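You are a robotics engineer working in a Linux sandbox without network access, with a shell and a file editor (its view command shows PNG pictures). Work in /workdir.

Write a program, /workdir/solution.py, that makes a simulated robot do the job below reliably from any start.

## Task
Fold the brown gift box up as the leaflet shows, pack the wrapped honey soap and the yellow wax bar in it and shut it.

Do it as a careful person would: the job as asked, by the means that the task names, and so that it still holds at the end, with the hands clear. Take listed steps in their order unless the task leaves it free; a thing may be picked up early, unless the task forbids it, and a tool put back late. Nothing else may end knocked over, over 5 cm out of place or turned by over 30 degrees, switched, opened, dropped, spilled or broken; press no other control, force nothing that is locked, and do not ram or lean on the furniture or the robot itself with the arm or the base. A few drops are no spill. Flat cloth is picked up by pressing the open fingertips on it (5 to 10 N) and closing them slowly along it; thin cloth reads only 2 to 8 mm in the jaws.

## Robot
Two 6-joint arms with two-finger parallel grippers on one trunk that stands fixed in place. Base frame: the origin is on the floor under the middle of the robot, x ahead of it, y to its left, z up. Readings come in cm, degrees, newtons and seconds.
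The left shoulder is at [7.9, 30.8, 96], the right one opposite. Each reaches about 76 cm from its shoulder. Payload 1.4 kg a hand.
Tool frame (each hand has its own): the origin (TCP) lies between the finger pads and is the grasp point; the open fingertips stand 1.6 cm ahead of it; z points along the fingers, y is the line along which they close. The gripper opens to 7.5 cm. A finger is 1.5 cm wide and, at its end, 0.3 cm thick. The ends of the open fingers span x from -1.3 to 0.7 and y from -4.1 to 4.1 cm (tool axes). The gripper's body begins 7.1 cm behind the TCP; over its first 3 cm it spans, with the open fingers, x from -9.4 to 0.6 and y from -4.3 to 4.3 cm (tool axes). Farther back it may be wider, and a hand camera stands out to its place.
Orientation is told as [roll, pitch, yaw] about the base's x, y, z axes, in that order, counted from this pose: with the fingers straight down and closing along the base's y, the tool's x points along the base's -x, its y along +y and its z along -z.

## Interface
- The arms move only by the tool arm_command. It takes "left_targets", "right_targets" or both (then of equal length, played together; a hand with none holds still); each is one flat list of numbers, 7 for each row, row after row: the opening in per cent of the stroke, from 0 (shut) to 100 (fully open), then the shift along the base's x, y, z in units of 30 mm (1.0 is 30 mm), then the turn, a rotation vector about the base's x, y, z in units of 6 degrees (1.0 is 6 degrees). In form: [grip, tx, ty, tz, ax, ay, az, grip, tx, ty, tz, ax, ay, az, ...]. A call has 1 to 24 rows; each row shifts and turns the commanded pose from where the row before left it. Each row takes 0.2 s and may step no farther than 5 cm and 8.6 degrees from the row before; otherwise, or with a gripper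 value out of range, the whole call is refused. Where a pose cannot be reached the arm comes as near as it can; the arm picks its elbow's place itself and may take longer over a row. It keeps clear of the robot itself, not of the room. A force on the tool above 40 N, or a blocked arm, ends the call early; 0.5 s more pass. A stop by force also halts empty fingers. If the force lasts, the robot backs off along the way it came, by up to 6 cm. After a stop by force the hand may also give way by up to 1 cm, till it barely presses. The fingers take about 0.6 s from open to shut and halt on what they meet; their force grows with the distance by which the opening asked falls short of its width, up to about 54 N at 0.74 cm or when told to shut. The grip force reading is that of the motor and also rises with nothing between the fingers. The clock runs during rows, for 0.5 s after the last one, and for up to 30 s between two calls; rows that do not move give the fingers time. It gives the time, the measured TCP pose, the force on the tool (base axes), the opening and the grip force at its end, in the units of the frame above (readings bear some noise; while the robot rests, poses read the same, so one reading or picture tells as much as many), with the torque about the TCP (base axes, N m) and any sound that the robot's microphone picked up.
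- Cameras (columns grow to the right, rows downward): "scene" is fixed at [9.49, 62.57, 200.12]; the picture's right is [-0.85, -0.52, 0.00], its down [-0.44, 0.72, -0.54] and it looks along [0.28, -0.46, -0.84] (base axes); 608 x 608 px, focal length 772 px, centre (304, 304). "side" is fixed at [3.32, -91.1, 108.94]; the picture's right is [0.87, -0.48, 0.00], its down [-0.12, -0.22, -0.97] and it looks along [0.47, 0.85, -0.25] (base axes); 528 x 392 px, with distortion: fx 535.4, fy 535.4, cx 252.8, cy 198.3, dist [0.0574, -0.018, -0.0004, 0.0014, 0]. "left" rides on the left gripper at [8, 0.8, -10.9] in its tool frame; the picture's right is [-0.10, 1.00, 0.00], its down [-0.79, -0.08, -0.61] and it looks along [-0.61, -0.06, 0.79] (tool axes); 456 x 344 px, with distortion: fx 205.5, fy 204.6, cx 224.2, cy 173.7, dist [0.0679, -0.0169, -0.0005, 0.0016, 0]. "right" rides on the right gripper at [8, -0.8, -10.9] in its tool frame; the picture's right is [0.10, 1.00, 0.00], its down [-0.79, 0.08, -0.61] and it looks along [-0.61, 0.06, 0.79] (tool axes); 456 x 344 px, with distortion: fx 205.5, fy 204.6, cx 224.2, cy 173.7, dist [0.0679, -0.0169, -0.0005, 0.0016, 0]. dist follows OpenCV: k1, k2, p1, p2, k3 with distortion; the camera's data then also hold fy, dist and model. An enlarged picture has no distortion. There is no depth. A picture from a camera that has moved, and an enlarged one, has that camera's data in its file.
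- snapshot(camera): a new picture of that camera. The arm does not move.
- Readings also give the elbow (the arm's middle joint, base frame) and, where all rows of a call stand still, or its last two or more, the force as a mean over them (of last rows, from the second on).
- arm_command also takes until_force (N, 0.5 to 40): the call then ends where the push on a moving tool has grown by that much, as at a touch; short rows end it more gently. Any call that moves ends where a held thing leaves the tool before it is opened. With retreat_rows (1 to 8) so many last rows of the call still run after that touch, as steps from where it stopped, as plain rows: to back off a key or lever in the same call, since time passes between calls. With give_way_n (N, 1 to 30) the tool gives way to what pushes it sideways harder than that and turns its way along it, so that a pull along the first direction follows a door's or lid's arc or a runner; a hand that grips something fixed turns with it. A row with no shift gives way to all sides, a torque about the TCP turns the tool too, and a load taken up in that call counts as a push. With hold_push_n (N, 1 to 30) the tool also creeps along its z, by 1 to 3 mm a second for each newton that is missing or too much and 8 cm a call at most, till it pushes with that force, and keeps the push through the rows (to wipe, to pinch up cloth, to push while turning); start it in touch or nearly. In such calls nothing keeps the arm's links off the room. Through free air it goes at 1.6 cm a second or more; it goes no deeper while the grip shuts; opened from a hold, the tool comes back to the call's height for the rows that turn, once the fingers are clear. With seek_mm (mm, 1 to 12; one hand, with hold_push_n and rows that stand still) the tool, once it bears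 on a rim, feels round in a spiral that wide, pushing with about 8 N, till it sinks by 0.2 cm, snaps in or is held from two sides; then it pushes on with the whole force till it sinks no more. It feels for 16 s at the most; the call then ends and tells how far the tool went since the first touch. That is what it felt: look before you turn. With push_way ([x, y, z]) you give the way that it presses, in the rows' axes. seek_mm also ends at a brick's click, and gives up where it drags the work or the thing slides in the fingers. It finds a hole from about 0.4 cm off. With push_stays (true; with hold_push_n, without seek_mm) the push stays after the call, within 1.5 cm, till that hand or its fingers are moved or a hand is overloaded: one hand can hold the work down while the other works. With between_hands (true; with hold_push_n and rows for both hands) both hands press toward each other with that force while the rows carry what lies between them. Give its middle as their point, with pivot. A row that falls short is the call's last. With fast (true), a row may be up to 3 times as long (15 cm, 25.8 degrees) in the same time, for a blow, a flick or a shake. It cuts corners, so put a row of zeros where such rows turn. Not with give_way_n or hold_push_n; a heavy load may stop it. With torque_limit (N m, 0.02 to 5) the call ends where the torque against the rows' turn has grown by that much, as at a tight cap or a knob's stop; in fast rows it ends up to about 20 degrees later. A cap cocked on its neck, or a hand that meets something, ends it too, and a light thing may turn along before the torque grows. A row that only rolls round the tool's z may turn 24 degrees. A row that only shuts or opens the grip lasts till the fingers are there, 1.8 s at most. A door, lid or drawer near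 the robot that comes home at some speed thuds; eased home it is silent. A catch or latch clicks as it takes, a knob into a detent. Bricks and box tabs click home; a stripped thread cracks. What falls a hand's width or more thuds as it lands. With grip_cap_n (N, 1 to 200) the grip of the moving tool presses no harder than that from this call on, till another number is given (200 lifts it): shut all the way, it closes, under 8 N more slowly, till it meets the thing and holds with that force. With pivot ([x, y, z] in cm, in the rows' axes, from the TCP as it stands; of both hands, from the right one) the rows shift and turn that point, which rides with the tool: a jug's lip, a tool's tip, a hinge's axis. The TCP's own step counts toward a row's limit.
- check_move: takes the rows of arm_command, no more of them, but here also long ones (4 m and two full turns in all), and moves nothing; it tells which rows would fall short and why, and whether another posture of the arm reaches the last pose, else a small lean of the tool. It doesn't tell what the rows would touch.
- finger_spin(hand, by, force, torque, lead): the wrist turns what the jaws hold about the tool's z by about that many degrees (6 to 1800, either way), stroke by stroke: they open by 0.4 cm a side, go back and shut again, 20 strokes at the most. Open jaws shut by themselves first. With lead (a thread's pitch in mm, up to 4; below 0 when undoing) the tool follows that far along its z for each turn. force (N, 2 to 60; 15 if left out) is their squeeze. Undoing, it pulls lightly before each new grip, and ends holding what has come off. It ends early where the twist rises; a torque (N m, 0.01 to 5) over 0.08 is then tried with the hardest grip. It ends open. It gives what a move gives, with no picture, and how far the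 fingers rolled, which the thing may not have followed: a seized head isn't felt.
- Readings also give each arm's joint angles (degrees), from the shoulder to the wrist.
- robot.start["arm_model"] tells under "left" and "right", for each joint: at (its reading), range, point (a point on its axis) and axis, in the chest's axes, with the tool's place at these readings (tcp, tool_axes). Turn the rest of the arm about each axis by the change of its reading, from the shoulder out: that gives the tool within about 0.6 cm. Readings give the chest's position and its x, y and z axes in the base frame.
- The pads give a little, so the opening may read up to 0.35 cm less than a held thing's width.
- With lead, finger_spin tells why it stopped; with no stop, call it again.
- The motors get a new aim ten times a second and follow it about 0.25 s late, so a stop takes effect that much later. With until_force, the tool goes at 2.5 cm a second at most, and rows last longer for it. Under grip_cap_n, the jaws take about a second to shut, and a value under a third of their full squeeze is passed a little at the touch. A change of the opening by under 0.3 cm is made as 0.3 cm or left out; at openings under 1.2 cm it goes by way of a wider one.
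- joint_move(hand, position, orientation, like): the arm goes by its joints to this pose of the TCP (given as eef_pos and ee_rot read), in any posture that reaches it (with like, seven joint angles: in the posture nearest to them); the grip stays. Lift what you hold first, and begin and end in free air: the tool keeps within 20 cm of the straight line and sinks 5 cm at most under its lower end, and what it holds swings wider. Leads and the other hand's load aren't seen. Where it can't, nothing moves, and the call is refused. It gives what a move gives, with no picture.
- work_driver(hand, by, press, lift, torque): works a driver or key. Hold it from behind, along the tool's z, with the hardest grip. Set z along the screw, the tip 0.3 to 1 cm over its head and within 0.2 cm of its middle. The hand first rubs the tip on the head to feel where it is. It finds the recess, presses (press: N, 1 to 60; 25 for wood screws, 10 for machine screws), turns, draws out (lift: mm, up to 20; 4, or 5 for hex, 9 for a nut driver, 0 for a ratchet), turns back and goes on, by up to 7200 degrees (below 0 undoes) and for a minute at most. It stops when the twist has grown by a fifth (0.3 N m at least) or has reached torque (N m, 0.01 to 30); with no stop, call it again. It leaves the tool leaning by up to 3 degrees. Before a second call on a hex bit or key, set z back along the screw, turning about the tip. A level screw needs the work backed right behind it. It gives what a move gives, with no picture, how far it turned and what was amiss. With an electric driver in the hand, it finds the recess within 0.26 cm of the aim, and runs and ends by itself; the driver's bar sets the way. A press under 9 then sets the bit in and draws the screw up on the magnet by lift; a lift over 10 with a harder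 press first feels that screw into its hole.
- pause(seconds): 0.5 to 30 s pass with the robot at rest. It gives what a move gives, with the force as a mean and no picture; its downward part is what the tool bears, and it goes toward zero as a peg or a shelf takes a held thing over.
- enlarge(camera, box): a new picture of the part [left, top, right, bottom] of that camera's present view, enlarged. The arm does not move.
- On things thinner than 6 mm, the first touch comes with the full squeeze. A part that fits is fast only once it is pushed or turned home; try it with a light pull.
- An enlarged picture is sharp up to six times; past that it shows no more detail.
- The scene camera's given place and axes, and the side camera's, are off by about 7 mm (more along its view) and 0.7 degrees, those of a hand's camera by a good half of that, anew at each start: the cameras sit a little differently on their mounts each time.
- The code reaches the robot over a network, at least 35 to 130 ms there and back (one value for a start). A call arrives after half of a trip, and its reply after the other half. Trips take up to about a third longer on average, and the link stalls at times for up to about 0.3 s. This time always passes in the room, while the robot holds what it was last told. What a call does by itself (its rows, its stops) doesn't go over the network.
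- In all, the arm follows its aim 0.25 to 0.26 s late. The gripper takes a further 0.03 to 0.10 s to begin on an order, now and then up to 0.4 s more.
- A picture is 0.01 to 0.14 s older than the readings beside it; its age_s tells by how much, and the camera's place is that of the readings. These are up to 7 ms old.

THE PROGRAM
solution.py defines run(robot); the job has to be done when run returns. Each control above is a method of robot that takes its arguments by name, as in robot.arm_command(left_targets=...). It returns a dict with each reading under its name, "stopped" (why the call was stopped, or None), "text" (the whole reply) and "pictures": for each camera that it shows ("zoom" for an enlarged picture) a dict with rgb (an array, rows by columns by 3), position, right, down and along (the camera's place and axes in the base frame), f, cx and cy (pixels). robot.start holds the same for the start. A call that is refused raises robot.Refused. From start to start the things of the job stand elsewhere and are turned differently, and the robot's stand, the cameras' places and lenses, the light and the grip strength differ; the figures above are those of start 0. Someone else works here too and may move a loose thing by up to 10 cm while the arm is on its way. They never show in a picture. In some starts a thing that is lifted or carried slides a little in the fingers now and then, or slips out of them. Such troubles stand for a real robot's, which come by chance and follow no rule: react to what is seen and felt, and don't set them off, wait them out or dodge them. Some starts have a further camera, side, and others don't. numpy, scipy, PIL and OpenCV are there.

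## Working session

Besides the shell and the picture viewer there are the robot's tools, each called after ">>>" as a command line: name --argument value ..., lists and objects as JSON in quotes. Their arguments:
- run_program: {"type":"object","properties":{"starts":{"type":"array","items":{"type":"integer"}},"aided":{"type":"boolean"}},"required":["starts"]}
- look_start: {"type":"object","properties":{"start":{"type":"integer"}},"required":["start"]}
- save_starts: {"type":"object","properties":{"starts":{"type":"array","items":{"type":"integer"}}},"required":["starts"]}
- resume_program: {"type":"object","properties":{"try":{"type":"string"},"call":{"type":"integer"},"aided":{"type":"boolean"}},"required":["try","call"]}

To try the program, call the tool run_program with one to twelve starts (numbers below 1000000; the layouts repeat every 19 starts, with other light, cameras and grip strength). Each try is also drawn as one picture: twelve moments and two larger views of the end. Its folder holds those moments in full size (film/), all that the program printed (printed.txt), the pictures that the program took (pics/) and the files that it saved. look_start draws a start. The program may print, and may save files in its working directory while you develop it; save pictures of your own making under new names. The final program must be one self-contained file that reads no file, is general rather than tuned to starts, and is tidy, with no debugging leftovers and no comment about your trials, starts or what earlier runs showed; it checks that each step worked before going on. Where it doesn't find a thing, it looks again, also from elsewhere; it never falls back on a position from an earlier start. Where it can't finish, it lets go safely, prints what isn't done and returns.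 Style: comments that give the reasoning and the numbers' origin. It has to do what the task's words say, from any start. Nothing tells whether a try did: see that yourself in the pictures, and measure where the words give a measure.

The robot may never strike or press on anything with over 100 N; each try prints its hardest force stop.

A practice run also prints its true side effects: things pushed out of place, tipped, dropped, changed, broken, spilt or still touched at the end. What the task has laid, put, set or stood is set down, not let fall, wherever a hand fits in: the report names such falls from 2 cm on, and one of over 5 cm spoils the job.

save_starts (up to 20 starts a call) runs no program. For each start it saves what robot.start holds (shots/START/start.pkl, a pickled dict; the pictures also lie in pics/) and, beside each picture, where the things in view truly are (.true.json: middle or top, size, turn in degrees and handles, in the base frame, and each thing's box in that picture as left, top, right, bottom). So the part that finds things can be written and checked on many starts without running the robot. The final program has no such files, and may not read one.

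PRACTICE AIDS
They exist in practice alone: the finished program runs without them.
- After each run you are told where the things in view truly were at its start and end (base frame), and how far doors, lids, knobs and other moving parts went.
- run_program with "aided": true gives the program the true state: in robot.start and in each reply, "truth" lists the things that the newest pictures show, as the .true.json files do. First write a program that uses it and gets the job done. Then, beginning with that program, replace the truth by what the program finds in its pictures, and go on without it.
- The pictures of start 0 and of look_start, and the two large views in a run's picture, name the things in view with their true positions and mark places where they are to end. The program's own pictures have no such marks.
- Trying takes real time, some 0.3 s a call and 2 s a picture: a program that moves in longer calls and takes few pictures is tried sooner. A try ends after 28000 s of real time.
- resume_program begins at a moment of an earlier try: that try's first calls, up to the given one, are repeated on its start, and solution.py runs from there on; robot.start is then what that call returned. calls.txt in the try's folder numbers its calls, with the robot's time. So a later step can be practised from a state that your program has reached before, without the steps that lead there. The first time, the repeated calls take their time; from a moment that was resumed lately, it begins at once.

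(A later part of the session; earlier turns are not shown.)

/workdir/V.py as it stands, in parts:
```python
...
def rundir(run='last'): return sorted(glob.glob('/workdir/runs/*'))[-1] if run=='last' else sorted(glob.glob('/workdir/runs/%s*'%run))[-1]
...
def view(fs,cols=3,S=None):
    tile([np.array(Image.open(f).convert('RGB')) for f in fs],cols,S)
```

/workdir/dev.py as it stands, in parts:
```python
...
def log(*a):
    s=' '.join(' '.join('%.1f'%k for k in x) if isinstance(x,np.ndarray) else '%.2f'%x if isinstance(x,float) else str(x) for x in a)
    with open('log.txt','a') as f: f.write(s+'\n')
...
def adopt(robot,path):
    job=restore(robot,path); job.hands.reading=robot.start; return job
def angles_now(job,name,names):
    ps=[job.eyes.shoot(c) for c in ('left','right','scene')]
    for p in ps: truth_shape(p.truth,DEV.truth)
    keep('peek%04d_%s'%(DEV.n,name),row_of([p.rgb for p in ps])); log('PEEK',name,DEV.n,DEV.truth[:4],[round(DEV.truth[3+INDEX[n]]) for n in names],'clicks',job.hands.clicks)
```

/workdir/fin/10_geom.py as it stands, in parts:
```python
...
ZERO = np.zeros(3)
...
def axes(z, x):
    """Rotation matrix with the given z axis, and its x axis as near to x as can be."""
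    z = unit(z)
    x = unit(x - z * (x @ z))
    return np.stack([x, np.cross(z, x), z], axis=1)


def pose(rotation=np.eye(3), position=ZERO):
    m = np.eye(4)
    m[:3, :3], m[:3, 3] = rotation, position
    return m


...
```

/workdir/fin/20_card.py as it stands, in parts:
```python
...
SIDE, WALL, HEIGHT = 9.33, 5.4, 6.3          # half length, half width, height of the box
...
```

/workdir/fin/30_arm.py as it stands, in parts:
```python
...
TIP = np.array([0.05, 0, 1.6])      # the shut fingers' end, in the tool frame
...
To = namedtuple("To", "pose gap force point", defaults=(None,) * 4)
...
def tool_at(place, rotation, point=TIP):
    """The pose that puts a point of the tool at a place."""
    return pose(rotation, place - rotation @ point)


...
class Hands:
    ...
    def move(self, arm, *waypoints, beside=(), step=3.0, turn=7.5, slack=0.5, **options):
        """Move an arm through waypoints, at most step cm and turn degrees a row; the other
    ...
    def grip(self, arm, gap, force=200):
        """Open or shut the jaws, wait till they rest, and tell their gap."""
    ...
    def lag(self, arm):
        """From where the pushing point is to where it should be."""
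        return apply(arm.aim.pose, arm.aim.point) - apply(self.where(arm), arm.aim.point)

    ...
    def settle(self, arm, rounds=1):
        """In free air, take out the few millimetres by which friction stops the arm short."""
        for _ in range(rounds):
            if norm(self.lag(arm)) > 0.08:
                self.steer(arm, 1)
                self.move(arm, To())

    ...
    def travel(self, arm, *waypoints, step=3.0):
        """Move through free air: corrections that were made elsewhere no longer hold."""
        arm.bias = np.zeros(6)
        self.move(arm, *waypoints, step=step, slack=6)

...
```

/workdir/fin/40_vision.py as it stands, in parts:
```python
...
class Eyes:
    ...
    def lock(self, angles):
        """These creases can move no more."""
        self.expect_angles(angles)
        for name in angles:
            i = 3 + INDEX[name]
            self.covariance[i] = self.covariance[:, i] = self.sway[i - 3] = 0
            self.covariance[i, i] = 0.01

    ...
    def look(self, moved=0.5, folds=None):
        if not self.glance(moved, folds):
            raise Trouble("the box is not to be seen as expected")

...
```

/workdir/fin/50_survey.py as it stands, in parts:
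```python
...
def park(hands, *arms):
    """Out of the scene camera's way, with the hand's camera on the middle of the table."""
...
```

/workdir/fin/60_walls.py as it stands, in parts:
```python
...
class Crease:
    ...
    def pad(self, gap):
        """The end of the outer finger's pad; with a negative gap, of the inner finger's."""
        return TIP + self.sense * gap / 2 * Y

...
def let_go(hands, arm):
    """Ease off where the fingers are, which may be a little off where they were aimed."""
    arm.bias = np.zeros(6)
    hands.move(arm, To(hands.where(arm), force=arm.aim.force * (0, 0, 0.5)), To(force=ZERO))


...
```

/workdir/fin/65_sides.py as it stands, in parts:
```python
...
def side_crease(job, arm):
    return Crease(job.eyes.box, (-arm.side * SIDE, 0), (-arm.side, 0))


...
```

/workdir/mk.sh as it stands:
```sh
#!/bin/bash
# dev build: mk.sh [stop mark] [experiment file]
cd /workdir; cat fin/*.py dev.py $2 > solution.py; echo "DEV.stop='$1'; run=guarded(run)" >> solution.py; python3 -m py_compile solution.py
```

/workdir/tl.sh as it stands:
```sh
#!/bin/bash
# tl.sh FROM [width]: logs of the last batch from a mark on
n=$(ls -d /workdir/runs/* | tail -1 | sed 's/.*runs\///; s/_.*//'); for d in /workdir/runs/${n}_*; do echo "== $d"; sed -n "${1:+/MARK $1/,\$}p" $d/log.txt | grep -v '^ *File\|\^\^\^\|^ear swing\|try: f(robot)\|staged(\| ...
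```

>>> resume_program --try "076_start105" --call 472 --aided true

```text
start 105: the program ran to its end; ended at 854 s after 43 calls; force stops 0; side effects: none; picture: runs/077_start105/film.png
truly, at the start (base frame, cm): brown gift box middle [39.4, -8.2, 74.1], turned -35.0 degrees; wrapped honey soap middle [35.3, 37.8, 75.0], turned 149.0 degrees; brown gift box inside top [39.6, -7.8, 74.3], turned -35.0 degrees; yellow wax bar middle [39.8, -30.2, 74.8], turned 74.0 degrees; brown gift box right front ear middle [43.9, -21.6, 74.1], turned to -0.0 degrees (shut 90.0, open 0.0); brown gift box front wall middle [34.5, -15.1, 74.1], turned to 0.0 degrees (shut 90.0, open 0.0); brown gift box left back ear middle [34.9, 5.3, 74.1], turned to 0.0 degrees (shut 90.0, open 0.0); brown gift box left lid wing middle [40.5, 11.8, 74.1], turned to 0.0 degrees (shut 90.0, open 0.0); brown gift box left inner wall middle [23.5, 3.0, 74.1], turned to 0.0 degrees (shut 90.0, open 0.0); brown gift box left wall top middle [26.3, 1.0, 74.1], turned to 0.0 degrees (shut 90.0, open 0.0); brown gift box left outer wall middle [29.2, -1.0, 74.1], turned to -0.0 degrees (shut 90.0, open 0.0); brown gift box right outer wall middle [49.7, -15.3, 74.1], turned to -0.0 degrees (shut 90.0, open 0.0); brown gift box right wall top middle [52.5, -17.3, 74.1], turned to 0.0 degrees (shut 90.0, open 0.0); brown gift box left front ear middle [25.3, -8.5, 74.1], turned to -0.0 degrees (shut 90.0, open 0.0); brown gift box right inner wall middle [55.3, -19.3, 74.1], turned to 0.0 degrees (shut 90.0, open 0.0); brown gift box back wall middle [44.3, -1.1, 74.1], turned to -0.0 degrees (shut 90.0, open 0.0)
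truly, at the end (base frame, cm): brown gift box middle [35.0, -2.0, 79.5], turned -57.0 degrees; wrapped honey soap middle [40.3, 38.6, 75.0], turned -180.0 degrees; brown gift box inside top [35.1, -2.0, 79.2], turned -57.0 degrees; yellow wax bar middle [40.9, -38.5, 74.8], turned 0.0 degrees; brown gift box left wall top middle [35.5, 9.0, 79.7], turned to 69.7 degrees (shut 90.0, open 0.0); brown gift box left lid wing middle [39.1, 13.2, 74.2], turned to 0.5 degrees (shut 90.0, open 0.0); brown gift box right front ear middle [42.4, -8.0, 82.7], turned to 89.5 degrees (shut 90.0, open 0.0); brown gift box left front ear middle [32.6, 7.1, 82.7], turned to 89.5 degrees (shut 90.0, open 0.0); brown gift box left outer wall middle [32.6, 7.5, 79.6], turned to 89.8 degrees (shut 90.0, open 0.0); brown gift box right outer wall middle [42.8, -8.2, 79.6], turned to 89.6 degrees (shut 90.0, open 0.0); brown gift box left inner wall middle [33.2, 7.0, 79.6], turned to 108.5 degrees (shut 90.0, open 0.0); brown gift box right inner wall middle [42.5, -7.5, 79.6], turned to 95.8 degrees (shut 90.0, open 0.0); brown gift box left back ear middle [32.8, 7.2, 76.5], turned to 89.5 degrees (shut 90.0, open 0.0); brown gift box right back ear middle [42.6, -7.9, 76.5], turned to 89.5 degrees (shut 90.0, open 0.0); brown gift box right wall top middle [45.2, -6.2, 79.7], turned to 83.5 degrees (shut 90.0, open 0.0); brown gift box front wall middle [37.5, -0.4, 85.1], turned to 89.7 degrees (shut 90.0, open 0.0)
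truly, parts that move: brown gift box right front ear turns from 90 (shut) to 0 (open) degrees: -0 at the start, -7.3 to 146.8 on the way, 89.5 at the end; brown gift box front wall turns from 90 (shut) to 0 (open) degrees: 0 at the start, 0 to 138.4 on the way, 89.7 at the end; brown gift box left back ear turns from 90 (shut) to 0 (open) degrees: 0 at the start, -10 to 139.7 on the way, 89.5 at the end; brown gift box left lid wing turns from 90 (shut) to 0 (open) degrees: 0 at the start, -3.1 to 0.7 on the way, 0.5 at the end; brown gift box left inner wall turns from 90 (shut) to 0 (open) degrees: 0 at the start, 0 to 111.6 on the way, 108.5 at the end; brown gift box left wall top turns from 90 (shut) to 0 (open) degrees: 0 at the start, 0 to 98.4 on the way, 69.7 at the end; brown gift box left outer wall turns from 90 (shut) to 0 (open) degrees: -0 at the start, -0 to 90.4 on the way, 89.8 at the end; brown gift box right outer wall turns from 90 (shut) to 0 (open) degrees: -0 at the start, -0 to 90.4 on the way, 89.6 at the end
```

```bash
cd /workdir; ./tl.sh "" 170; python3 -c "
from V import *
fs=sorted(glob.glob(rundir()+'/peek*.jpg')); view([f for f in fs if 'a22' in f or 'b8' in f or 'b4' in f][:2],1)"
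```

```text
== /workdir/runs/077_start105
fit82 c425 lrs q0.98/466 box 37.8 0.6 -89 Lbaea=83[90] Lto=80[69] Lin=100[109]
PEEK a5 431 38.3 0.8 -89.0 0.0 [90, 70, 109, 88, 90] clicks 2
PEEK a22 435 38.3 0.8 -89.0 0.0 [90, 70, 108, 88, 90] clicks 2
-0.2 0.2 -0.3
PEEK b4 443 34.1 -1.5 -76.0 44.0 [90, 70, 108, 88, 90] clicks 2
-0.4 0.3 -1.6
PEEK b8 447 34.2 -1.5 -76.0 44.0 [90, 70, 108, 88, 90] clicks 2
-0.5 0.3 -1.6
PEEK b12 451 34.2 -1.5 -76.0 45.0 [90, 70, 108, 88, 90] clicks 2
-0.7 0.4 -1.6
PEEK b16 455 34.9 -1.0 -59.0 88.0 [90, 70, 108, 88, 90] clicks 2
2.1 -3.3 5.9
PEEK b20 459 34.9 -1.0 -59.0 88.0 [90, 70, 108, 88, 90] clicks 2
2.1 -3.4 5.9
PEEK end 465 35.0 -2.0 -57.0 88.0 [90, 70, 108, 88, 90] clicks 2
END calls 465 cpu 1
```

View /workdir/pics/sheet.png

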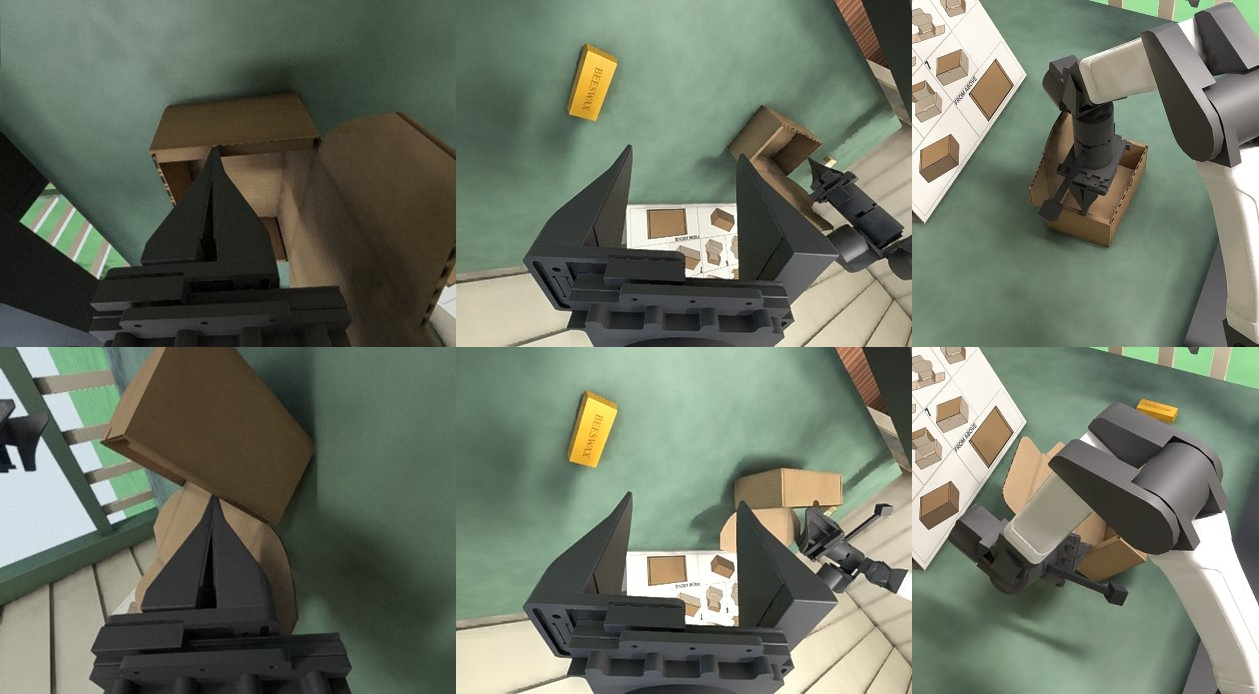

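```bash
cd /workdir; grep -E "PEEK die|heard" runs/076_start10[1467]/log.txt | sed 's/.*start//' | cut -c1-32 | paste - - - -; cat > exp/g1.py <<'E'
def run(robot):
    job=adopt(robot,'076_start105/state_right.pkl'); hands,eyes=job.hands,job.eyes; arm=hands.left
    eyes.lock({'left outer':90,'left top':80,'left inner':100}); eyes.look(moved=1)
    N=['left outer','left top','left inner','back','front']; c0=hands.clicks
    crease=side_crease(job,arm)
    rotation = axes(-Z, crease.e)
    def at(w): return tool_at(crease.origin - 0.85 * crease.e - crease.t + (HEIGHT + 0.45 + w) * Z, rotation)
    hands.travel(arm, To(at(5), 0, ZERO, TIP), at(1)); hands.settle(arm,2)
    hands.move(arm, at(0), To(force=-5 * Z), step=0.4)
    for f in (8,12,16,20,25,30):
        hands.move(arm, To(force=-f * Z), To()); angles_now(job,'a%d'%f,N); log(hands.lag(arm),np.array(hands.reading['left_contact_force']))
        if hands.clicks>c0+1: break
    let_go(hands, arm); hands.travel(arm, at(6))
    if hands.clicks<c0+2:
        def at(e, w, gap=0): return crease.pose(e, w, 0, -3, -gap, back=18)
        park(hands,arm)
        hands.travel(arm,To(at(-1.8,10,3),3,ZERO,crease.pad(-.96)),at(-1.8,3.5,3),step=1.5); hands.settle(arm)
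        for g,f in ((6,14),(10,21),(15,30),(25,30)):
            log('gap',hands.grip(arm,0,g)); hands.move(arm,To(force=-f*Z),To()); angles_now(job,'c%d'%g,N); log(hands.lag(arm)); hands.move(arm,To(force=ZERO))
            if hands.clicks>c0+1: break
        hands.grip(arm,3); hands.travel(arm,at(-1.8,10,3))
    park(hands,arm); angles_now(job,'end',N)
E
./mk.sh "" exp/g1.py
```

```text
101/log.txt:PEEK die 389 37.6 0.	101/log.txt:  >> 409 heard: clic	101/log.txt:PEEK die 449 37.9 0.	101/log.txt:  >> 457 heard: clic
104/log.txt:PEEK die 438 37.7 0.	104/log.txt:  >> 444 heard: clic	104/log.txt:PEEK die 492 38.0 -0	104/log.txt:  >> 500 heard: clic
106/log.txt:PEEK die 371 38.8 -0	106/log.txt:  >> 376 heard: clic	106/log.txt:PEEK die 424 38.8 -0	106/log.txt:  >> 432 heard: clic
107/log.txt:PEEK die 351 37.6 0.	107/log.txt:  >> 357 heard: clic	107/log.txt:PEEK die 405 38.0 -0	107/log.txt:  >> 413 heard: clic
```

>>> resume_program --try "076_start105" --call 472 --aided true

```text
start 105: the program ran to its end; ended at 868 s after 55 calls; force stops 0; side effects: none; picture: runs/078_start105/film.png
truly, at the start (base frame, cm): brown gift box middle [39.4, -8.2, 74.1], turned -35.0 degrees; wrapped honey soap middle [35.3, 37.8, 75.0], turned 149.0 degrees; brown gift box inside top [39.6, -7.8, 74.3], turned -35.0 degrees; yellow wax bar middle [39.8, -30.2, 74.8], turned 74.0 degrees; brown gift box right front ear middle [43.9, -21.6, 74.1], turned to -0.0 degrees (shut 90.0, open 0.0); brown gift box front wall middle [34.5, -15.1, 74.1], turned to 0.0 degrees (shut 90.0, open 0.0); brown gift box left back ear middle [34.9, 5.3, 74.1], turned to 0.0 degrees (shut 90.0, open 0.0); brown gift box left lid wing middle [40.5, 11.8, 74.1],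 turned to 0.0 degrees (shut 90.0, open 0.0); brown gift box left inner wall middle [23.5, 3.0, 74.1], turned to 0.0 degrees (shut 90.0, open 0.0); brown gift box left wall top middle [26.3, 1.0, 74.1], turned to 0.0 degrees (shut 90.0, open 0.0); brown gift box left outer wall middle [29.2, -1.0, 74.1], turned to -0.0 degrees (shut 90.0, open 0.0); brown gift box right outer wall middle [49.7, -15.3, 74.1], turned to -0.0 degrees (shut 90.0, open 0.0); brown gift box right wall top middle [52.5, -17.3, 74.1], turned to 0.0 degrees (shut 90.0, open 0.0); brown gift box left front ear middle [25.3, -8.5, 74.1], turned to -0.0 degrees (shut 90.0, open 0.0); brown gift box right inner wall middle [55.3, -19.3, 74.1], turned to 0.0 degrees (shut 90.0, open 0.0); brown gift box back wall middle [44.3, -1.1, 74.1], turned to -0.0 degrees (shut 90.0, open 0.0)
truly, at the end (base frame, cm): brown gift box middle [38.3, 0.9, 74.1], turned -89.0 degrees; wrapped honey soap middle [40.3, 38.6, 75.0], turned -180.0 degrees; yellow wax bar middle [40.9, -38.5, 74.8], turned 0.0 degrees; brown gift box left lid wing middle [43.8, 11.5, 85.7], turned to 0.4 degrees (shut 90.0, open 0.0); brown gift box right lid wing middle [44.1, -9.5, 85.7], turned to 1.3 degrees (shut 90.0, open 0.0); brown gift box left wall top middle [38.1, 9.9, 80.5], turned to 80.0 degrees (shut 90.0, open 0.0); brown gift box right wall top middle [38.5, -8.1, 80.5], turned to 83.5 degrees (shut 90.0, open 0.0); brown gift box left outer wall middle [38.1, 10.2, 77.3], turned to 89.6 degrees (shut 90.0, open 0.0); brown gift box left inner wall middle [38.1, 9.5, 77.5], turned to 99.2 degrees (shut 90.0, open 0.0); brown gift box left back ear middle [41.2, 10.0, 77.2], turned to 89.5 degrees (shut 90.0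, open 0.0); brown gift box right outer wall middle [38.5, -8.5, 77.3], turned to 89.6 degrees (shut 90.0, open 0.0); brown gift box right inner wall middle [38.5, -7.8, 77.4], turned to 95.8 degrees (shut 90.0, open 0.0); brown gift box right back ear middle [41.5, -8.1, 77.2], turned to 89.5 degrees (shut 90.0, open 0.0); brown gift box tuck flap middle [43.3, 1.0, 93.6], turned to 19.2 degrees (shut 90.0, open 0.0); brown gift box lid middle [44.0, 1.0, 85.7], turned to -1.0 degrees (shut 90.0, open 0.0); brown gift box front wall middle [32.9, 0.8, 77.3], turned to 89.4 degrees (shut 90.0, open 0.0)
truly, parts that move: brown gift box right front ear turns from 90 (shut) to 0 (open) degrees: -0 at the start, -0 to -0 on the way, -0 at the end; brown gift box front wall turns from 90 (shut) to 0 (open) degrees: 0 at the start, 0 to 89.7 on the way, 89.4 at the end; brown gift box left back ear turns from 90 (shut) to 0 (open) degrees: 0 at the start, 0 to 89.8 on the way, 89.5 at the end; brown gift box left lid wing turns from 90 (shut) to 0 (open) degrees: 0 at the start, 0 to 0.4 on the way, 0.4 at the end; brown gift box left inner wall turns from 90 (shut) to 0 (open) degrees: 0 at the start, 0 to 109.2 on the way, 99.2 at the end; brown gift box left wall top turns from 90 (shut) to 0 (open) degrees: 0 at the start, 0 to 80 on the way, 80 at the end; brown gift box left outer wall turns from 90 (shut) to 0 (open) degrees: -0 at the start, -0 to 90.3 on the way, 89.6 at the end; brown gift box right outer wall turns from 90 (shut) to 0 (open) degrees: -0 at the start, -0 to 89.6 on the way, 89.6 at the end
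```

```bash
cd /workdir; ./tl.sh "" 170
```

```text
== /workdir/runs/078_start105
fit82 c425 lrs q0.98/466 box 37.8 0.6 -89 Lbaea=83[90] Lto=80[69] Lin=100[109]
  >> 429 the left forearm leant on something, up to 4 N
  >> 430 the left forearm leant on something, up to 5 N
PEEK a8 433 38.3 0.8 -89.0 0.0 [90, 70, 109, 88, 90] clicks 2
-0.3 0.4 -0.2 0.5 0.3 7.6
  >> 434 the left forearm leant on something, up to 5 N
PEEK a12 437 38.3 0.8 -89.0 0.0 [90, 70, 109, 88, 90] clicks 2
-0.3 0.4 -0.2 -1.8 1.6 9.8
  >> 438 the left forearm leant on something, up to 6 N
PEEK a16 441 38.3 0.8 -89.0 0.0 [90, 70, 109, 88, 90] clicks 2
-0.4 0.5 -0.3 -0.8 -0.3 14.6
  >> 442 the left forearm leant on something, up to 5 N
PEEK a20 445 38.3 0.8 -89.0 0.0 [90, 70, 108, 88, 90] clicks 2
-0.4 0.5 -0.3 1.4 -0.8 20.1
  >> 446 the left forearm leant on something, up to 5 N
PEEK a25 449 38.3 0.8 -89.0 0.0 [90, 70, 108, 88, 90] clicks 2
-0.5 0.5 -0.3 -2.2 0.1 24.2
  >> 450 the left forearm leant on something, up to 5 N
PEEK a30 453 38.3 0.8 -89.0 0.0 [90, 70, 108, 88, 90] clicks 2
-0.2 0.4 -0.1 2.3 -1.1 28.9
  >> 454 the left forearm leant on something, up to 6 N
gap 0.92
PEEK c6 464 38.3 0.9 -89.0 0.0 [90, 79, 102, 88, 89] clicks 2
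0.0 0.1 0.1
gap 0.92
  >> 467 heard: click, click
PEEK c10 470 38.3 0.9 -89.0 0.0 [90, 80, 100, 89, 89] clicks 4
0.2 0.0 0.2
PEEK end 477 38.3 0.9 -89.0 0.0 [90, 80, 99, 89, 89] clicks 4
END calls 477 cpu 1
```

```bash
cd /workdir; ls; ls fin; wc -l fin/*; cat mk.sh; cat st.sh; cat tl.sh; cat ed.py
```

```text
G.py
L.py
V.py
__pycache__
a1.py
a10.py
a11.py
a12.py
a2.py
a3.py
a4.py
a5.py
a6.py
a7.py
a8.py
a9.py
b1.py
b2.py
b3.py
b4.py
b5.py
b6.py
b7.py
dev.py
ed.py
exp
fin
gm.py
lg.sh
mk.sh
old
outl.py
pics
rect.py
runs
sheet.py
shots
solution.py
src
st.sh
start0
study.pkl
tl.sh
top.py
10_geom.py
20_card.py
30_arm.py
40_vision.py
45_table.py
50_survey.py
55_arrange.py
60_walls.py
65_sides.py
70_pack.py
75_lid.py
90_run.py
   119 fin/10_geom.py
   120 fin/20_card.py
   313 fin/30_arm.py
   389 fin/40_vision.py
   185 fin/45_table.py
    62 fin/50_survey.py
   308 fin/55_arrange.py
   204 fin/60_walls.py
   247 fin/65_sides.py
    71 fin/70_pack.py
   179 fin/75_lid.py
   120 fin/90_run.py
  2317 total
#!/bin/bash
# dev build: mk.sh [stop mark] [experiment file]
cd /workdir; cat fin/*.py dev.py $2 > solution.py; echo "DEV.stop='$1'; run=guarded(run)" >> solution.py; python3 -m py_compile solution.py
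#!/bin/bash
# st.sh [run]: per start: retries, mishaps, last mark
n=${1:-$(ls -d /workdir/runs/* | tail -1 | sed 's/.*runs\///; s/_.*//')}; for d in /workdir/runs/${n}_*; do echo "== $(basename $d) $(grep MARK $d/log.txt | tail -1)"; grep -E '^STEP .* [1-9]$|MISHAP|GAVE UP|>>|recount|Error|PEEK end' $d/log.txt | grep -v 'heard: *a* *click' | sed '/^PEEK/s/ [RL]\(frea\|baea\|ou\)=\(89\|90\|91\)//g; /^PEEK/s/ [RL]\(to=8[1-4]\|in=9[5-8]\)//g' | cut -c1-${W:-170}; done
#!/bin/bash
# tl.sh FROM [width]: logs of the last batch from a mark on
n=$(ls -d /workdir/runs/* | tail -1 | sed 's/.*runs\///; s/_.*//'); for d in /workdir/runs/${n}_*; do echo "== $d"; sed -n "${1:+/MARK $1/,\$}p" $d/log.txt | grep -v '^ *File\|\^\^\^\|^ear swing\|try: f(robot)\|staged(\|lambda j\|f(job); mark' | sed '/^fit/s/ (err[^)]*)//; /^PEEK/s/ [RL]\(frea\|baea\|ou\)=\(89\|90\|91\)//g; /^PEEK/s/ [RL]\(to=8[1-4]\|in=9[5-8]\)//g' | cut -c1-${2:-150}; done
def sub(f,a,b):
    f=f if '/' in f or f=='dev.py' else __import__('glob').glob('/workdir/fin/%s*'%f)[0]
    s=open(f).read(); assert s.count(a)==1,(f,a,s.count(a)); open(f,'w').write(s.replace(a,b))
def between(f,a,b,new):
    """replace from the start of a up to (not including) b"""
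    f=f if '/' in f or f=='dev.py' else __import__('glob').glob('/workdir/fin/%s*'%f)[0]
    s=open(f).read(); assert s.count(a)==1,(f,a,s.count(a)); i=s.index(a); j=s.index(b,i+1) if b else len(s); open(f,'w').write(s[:i]+new+s[j:])
```

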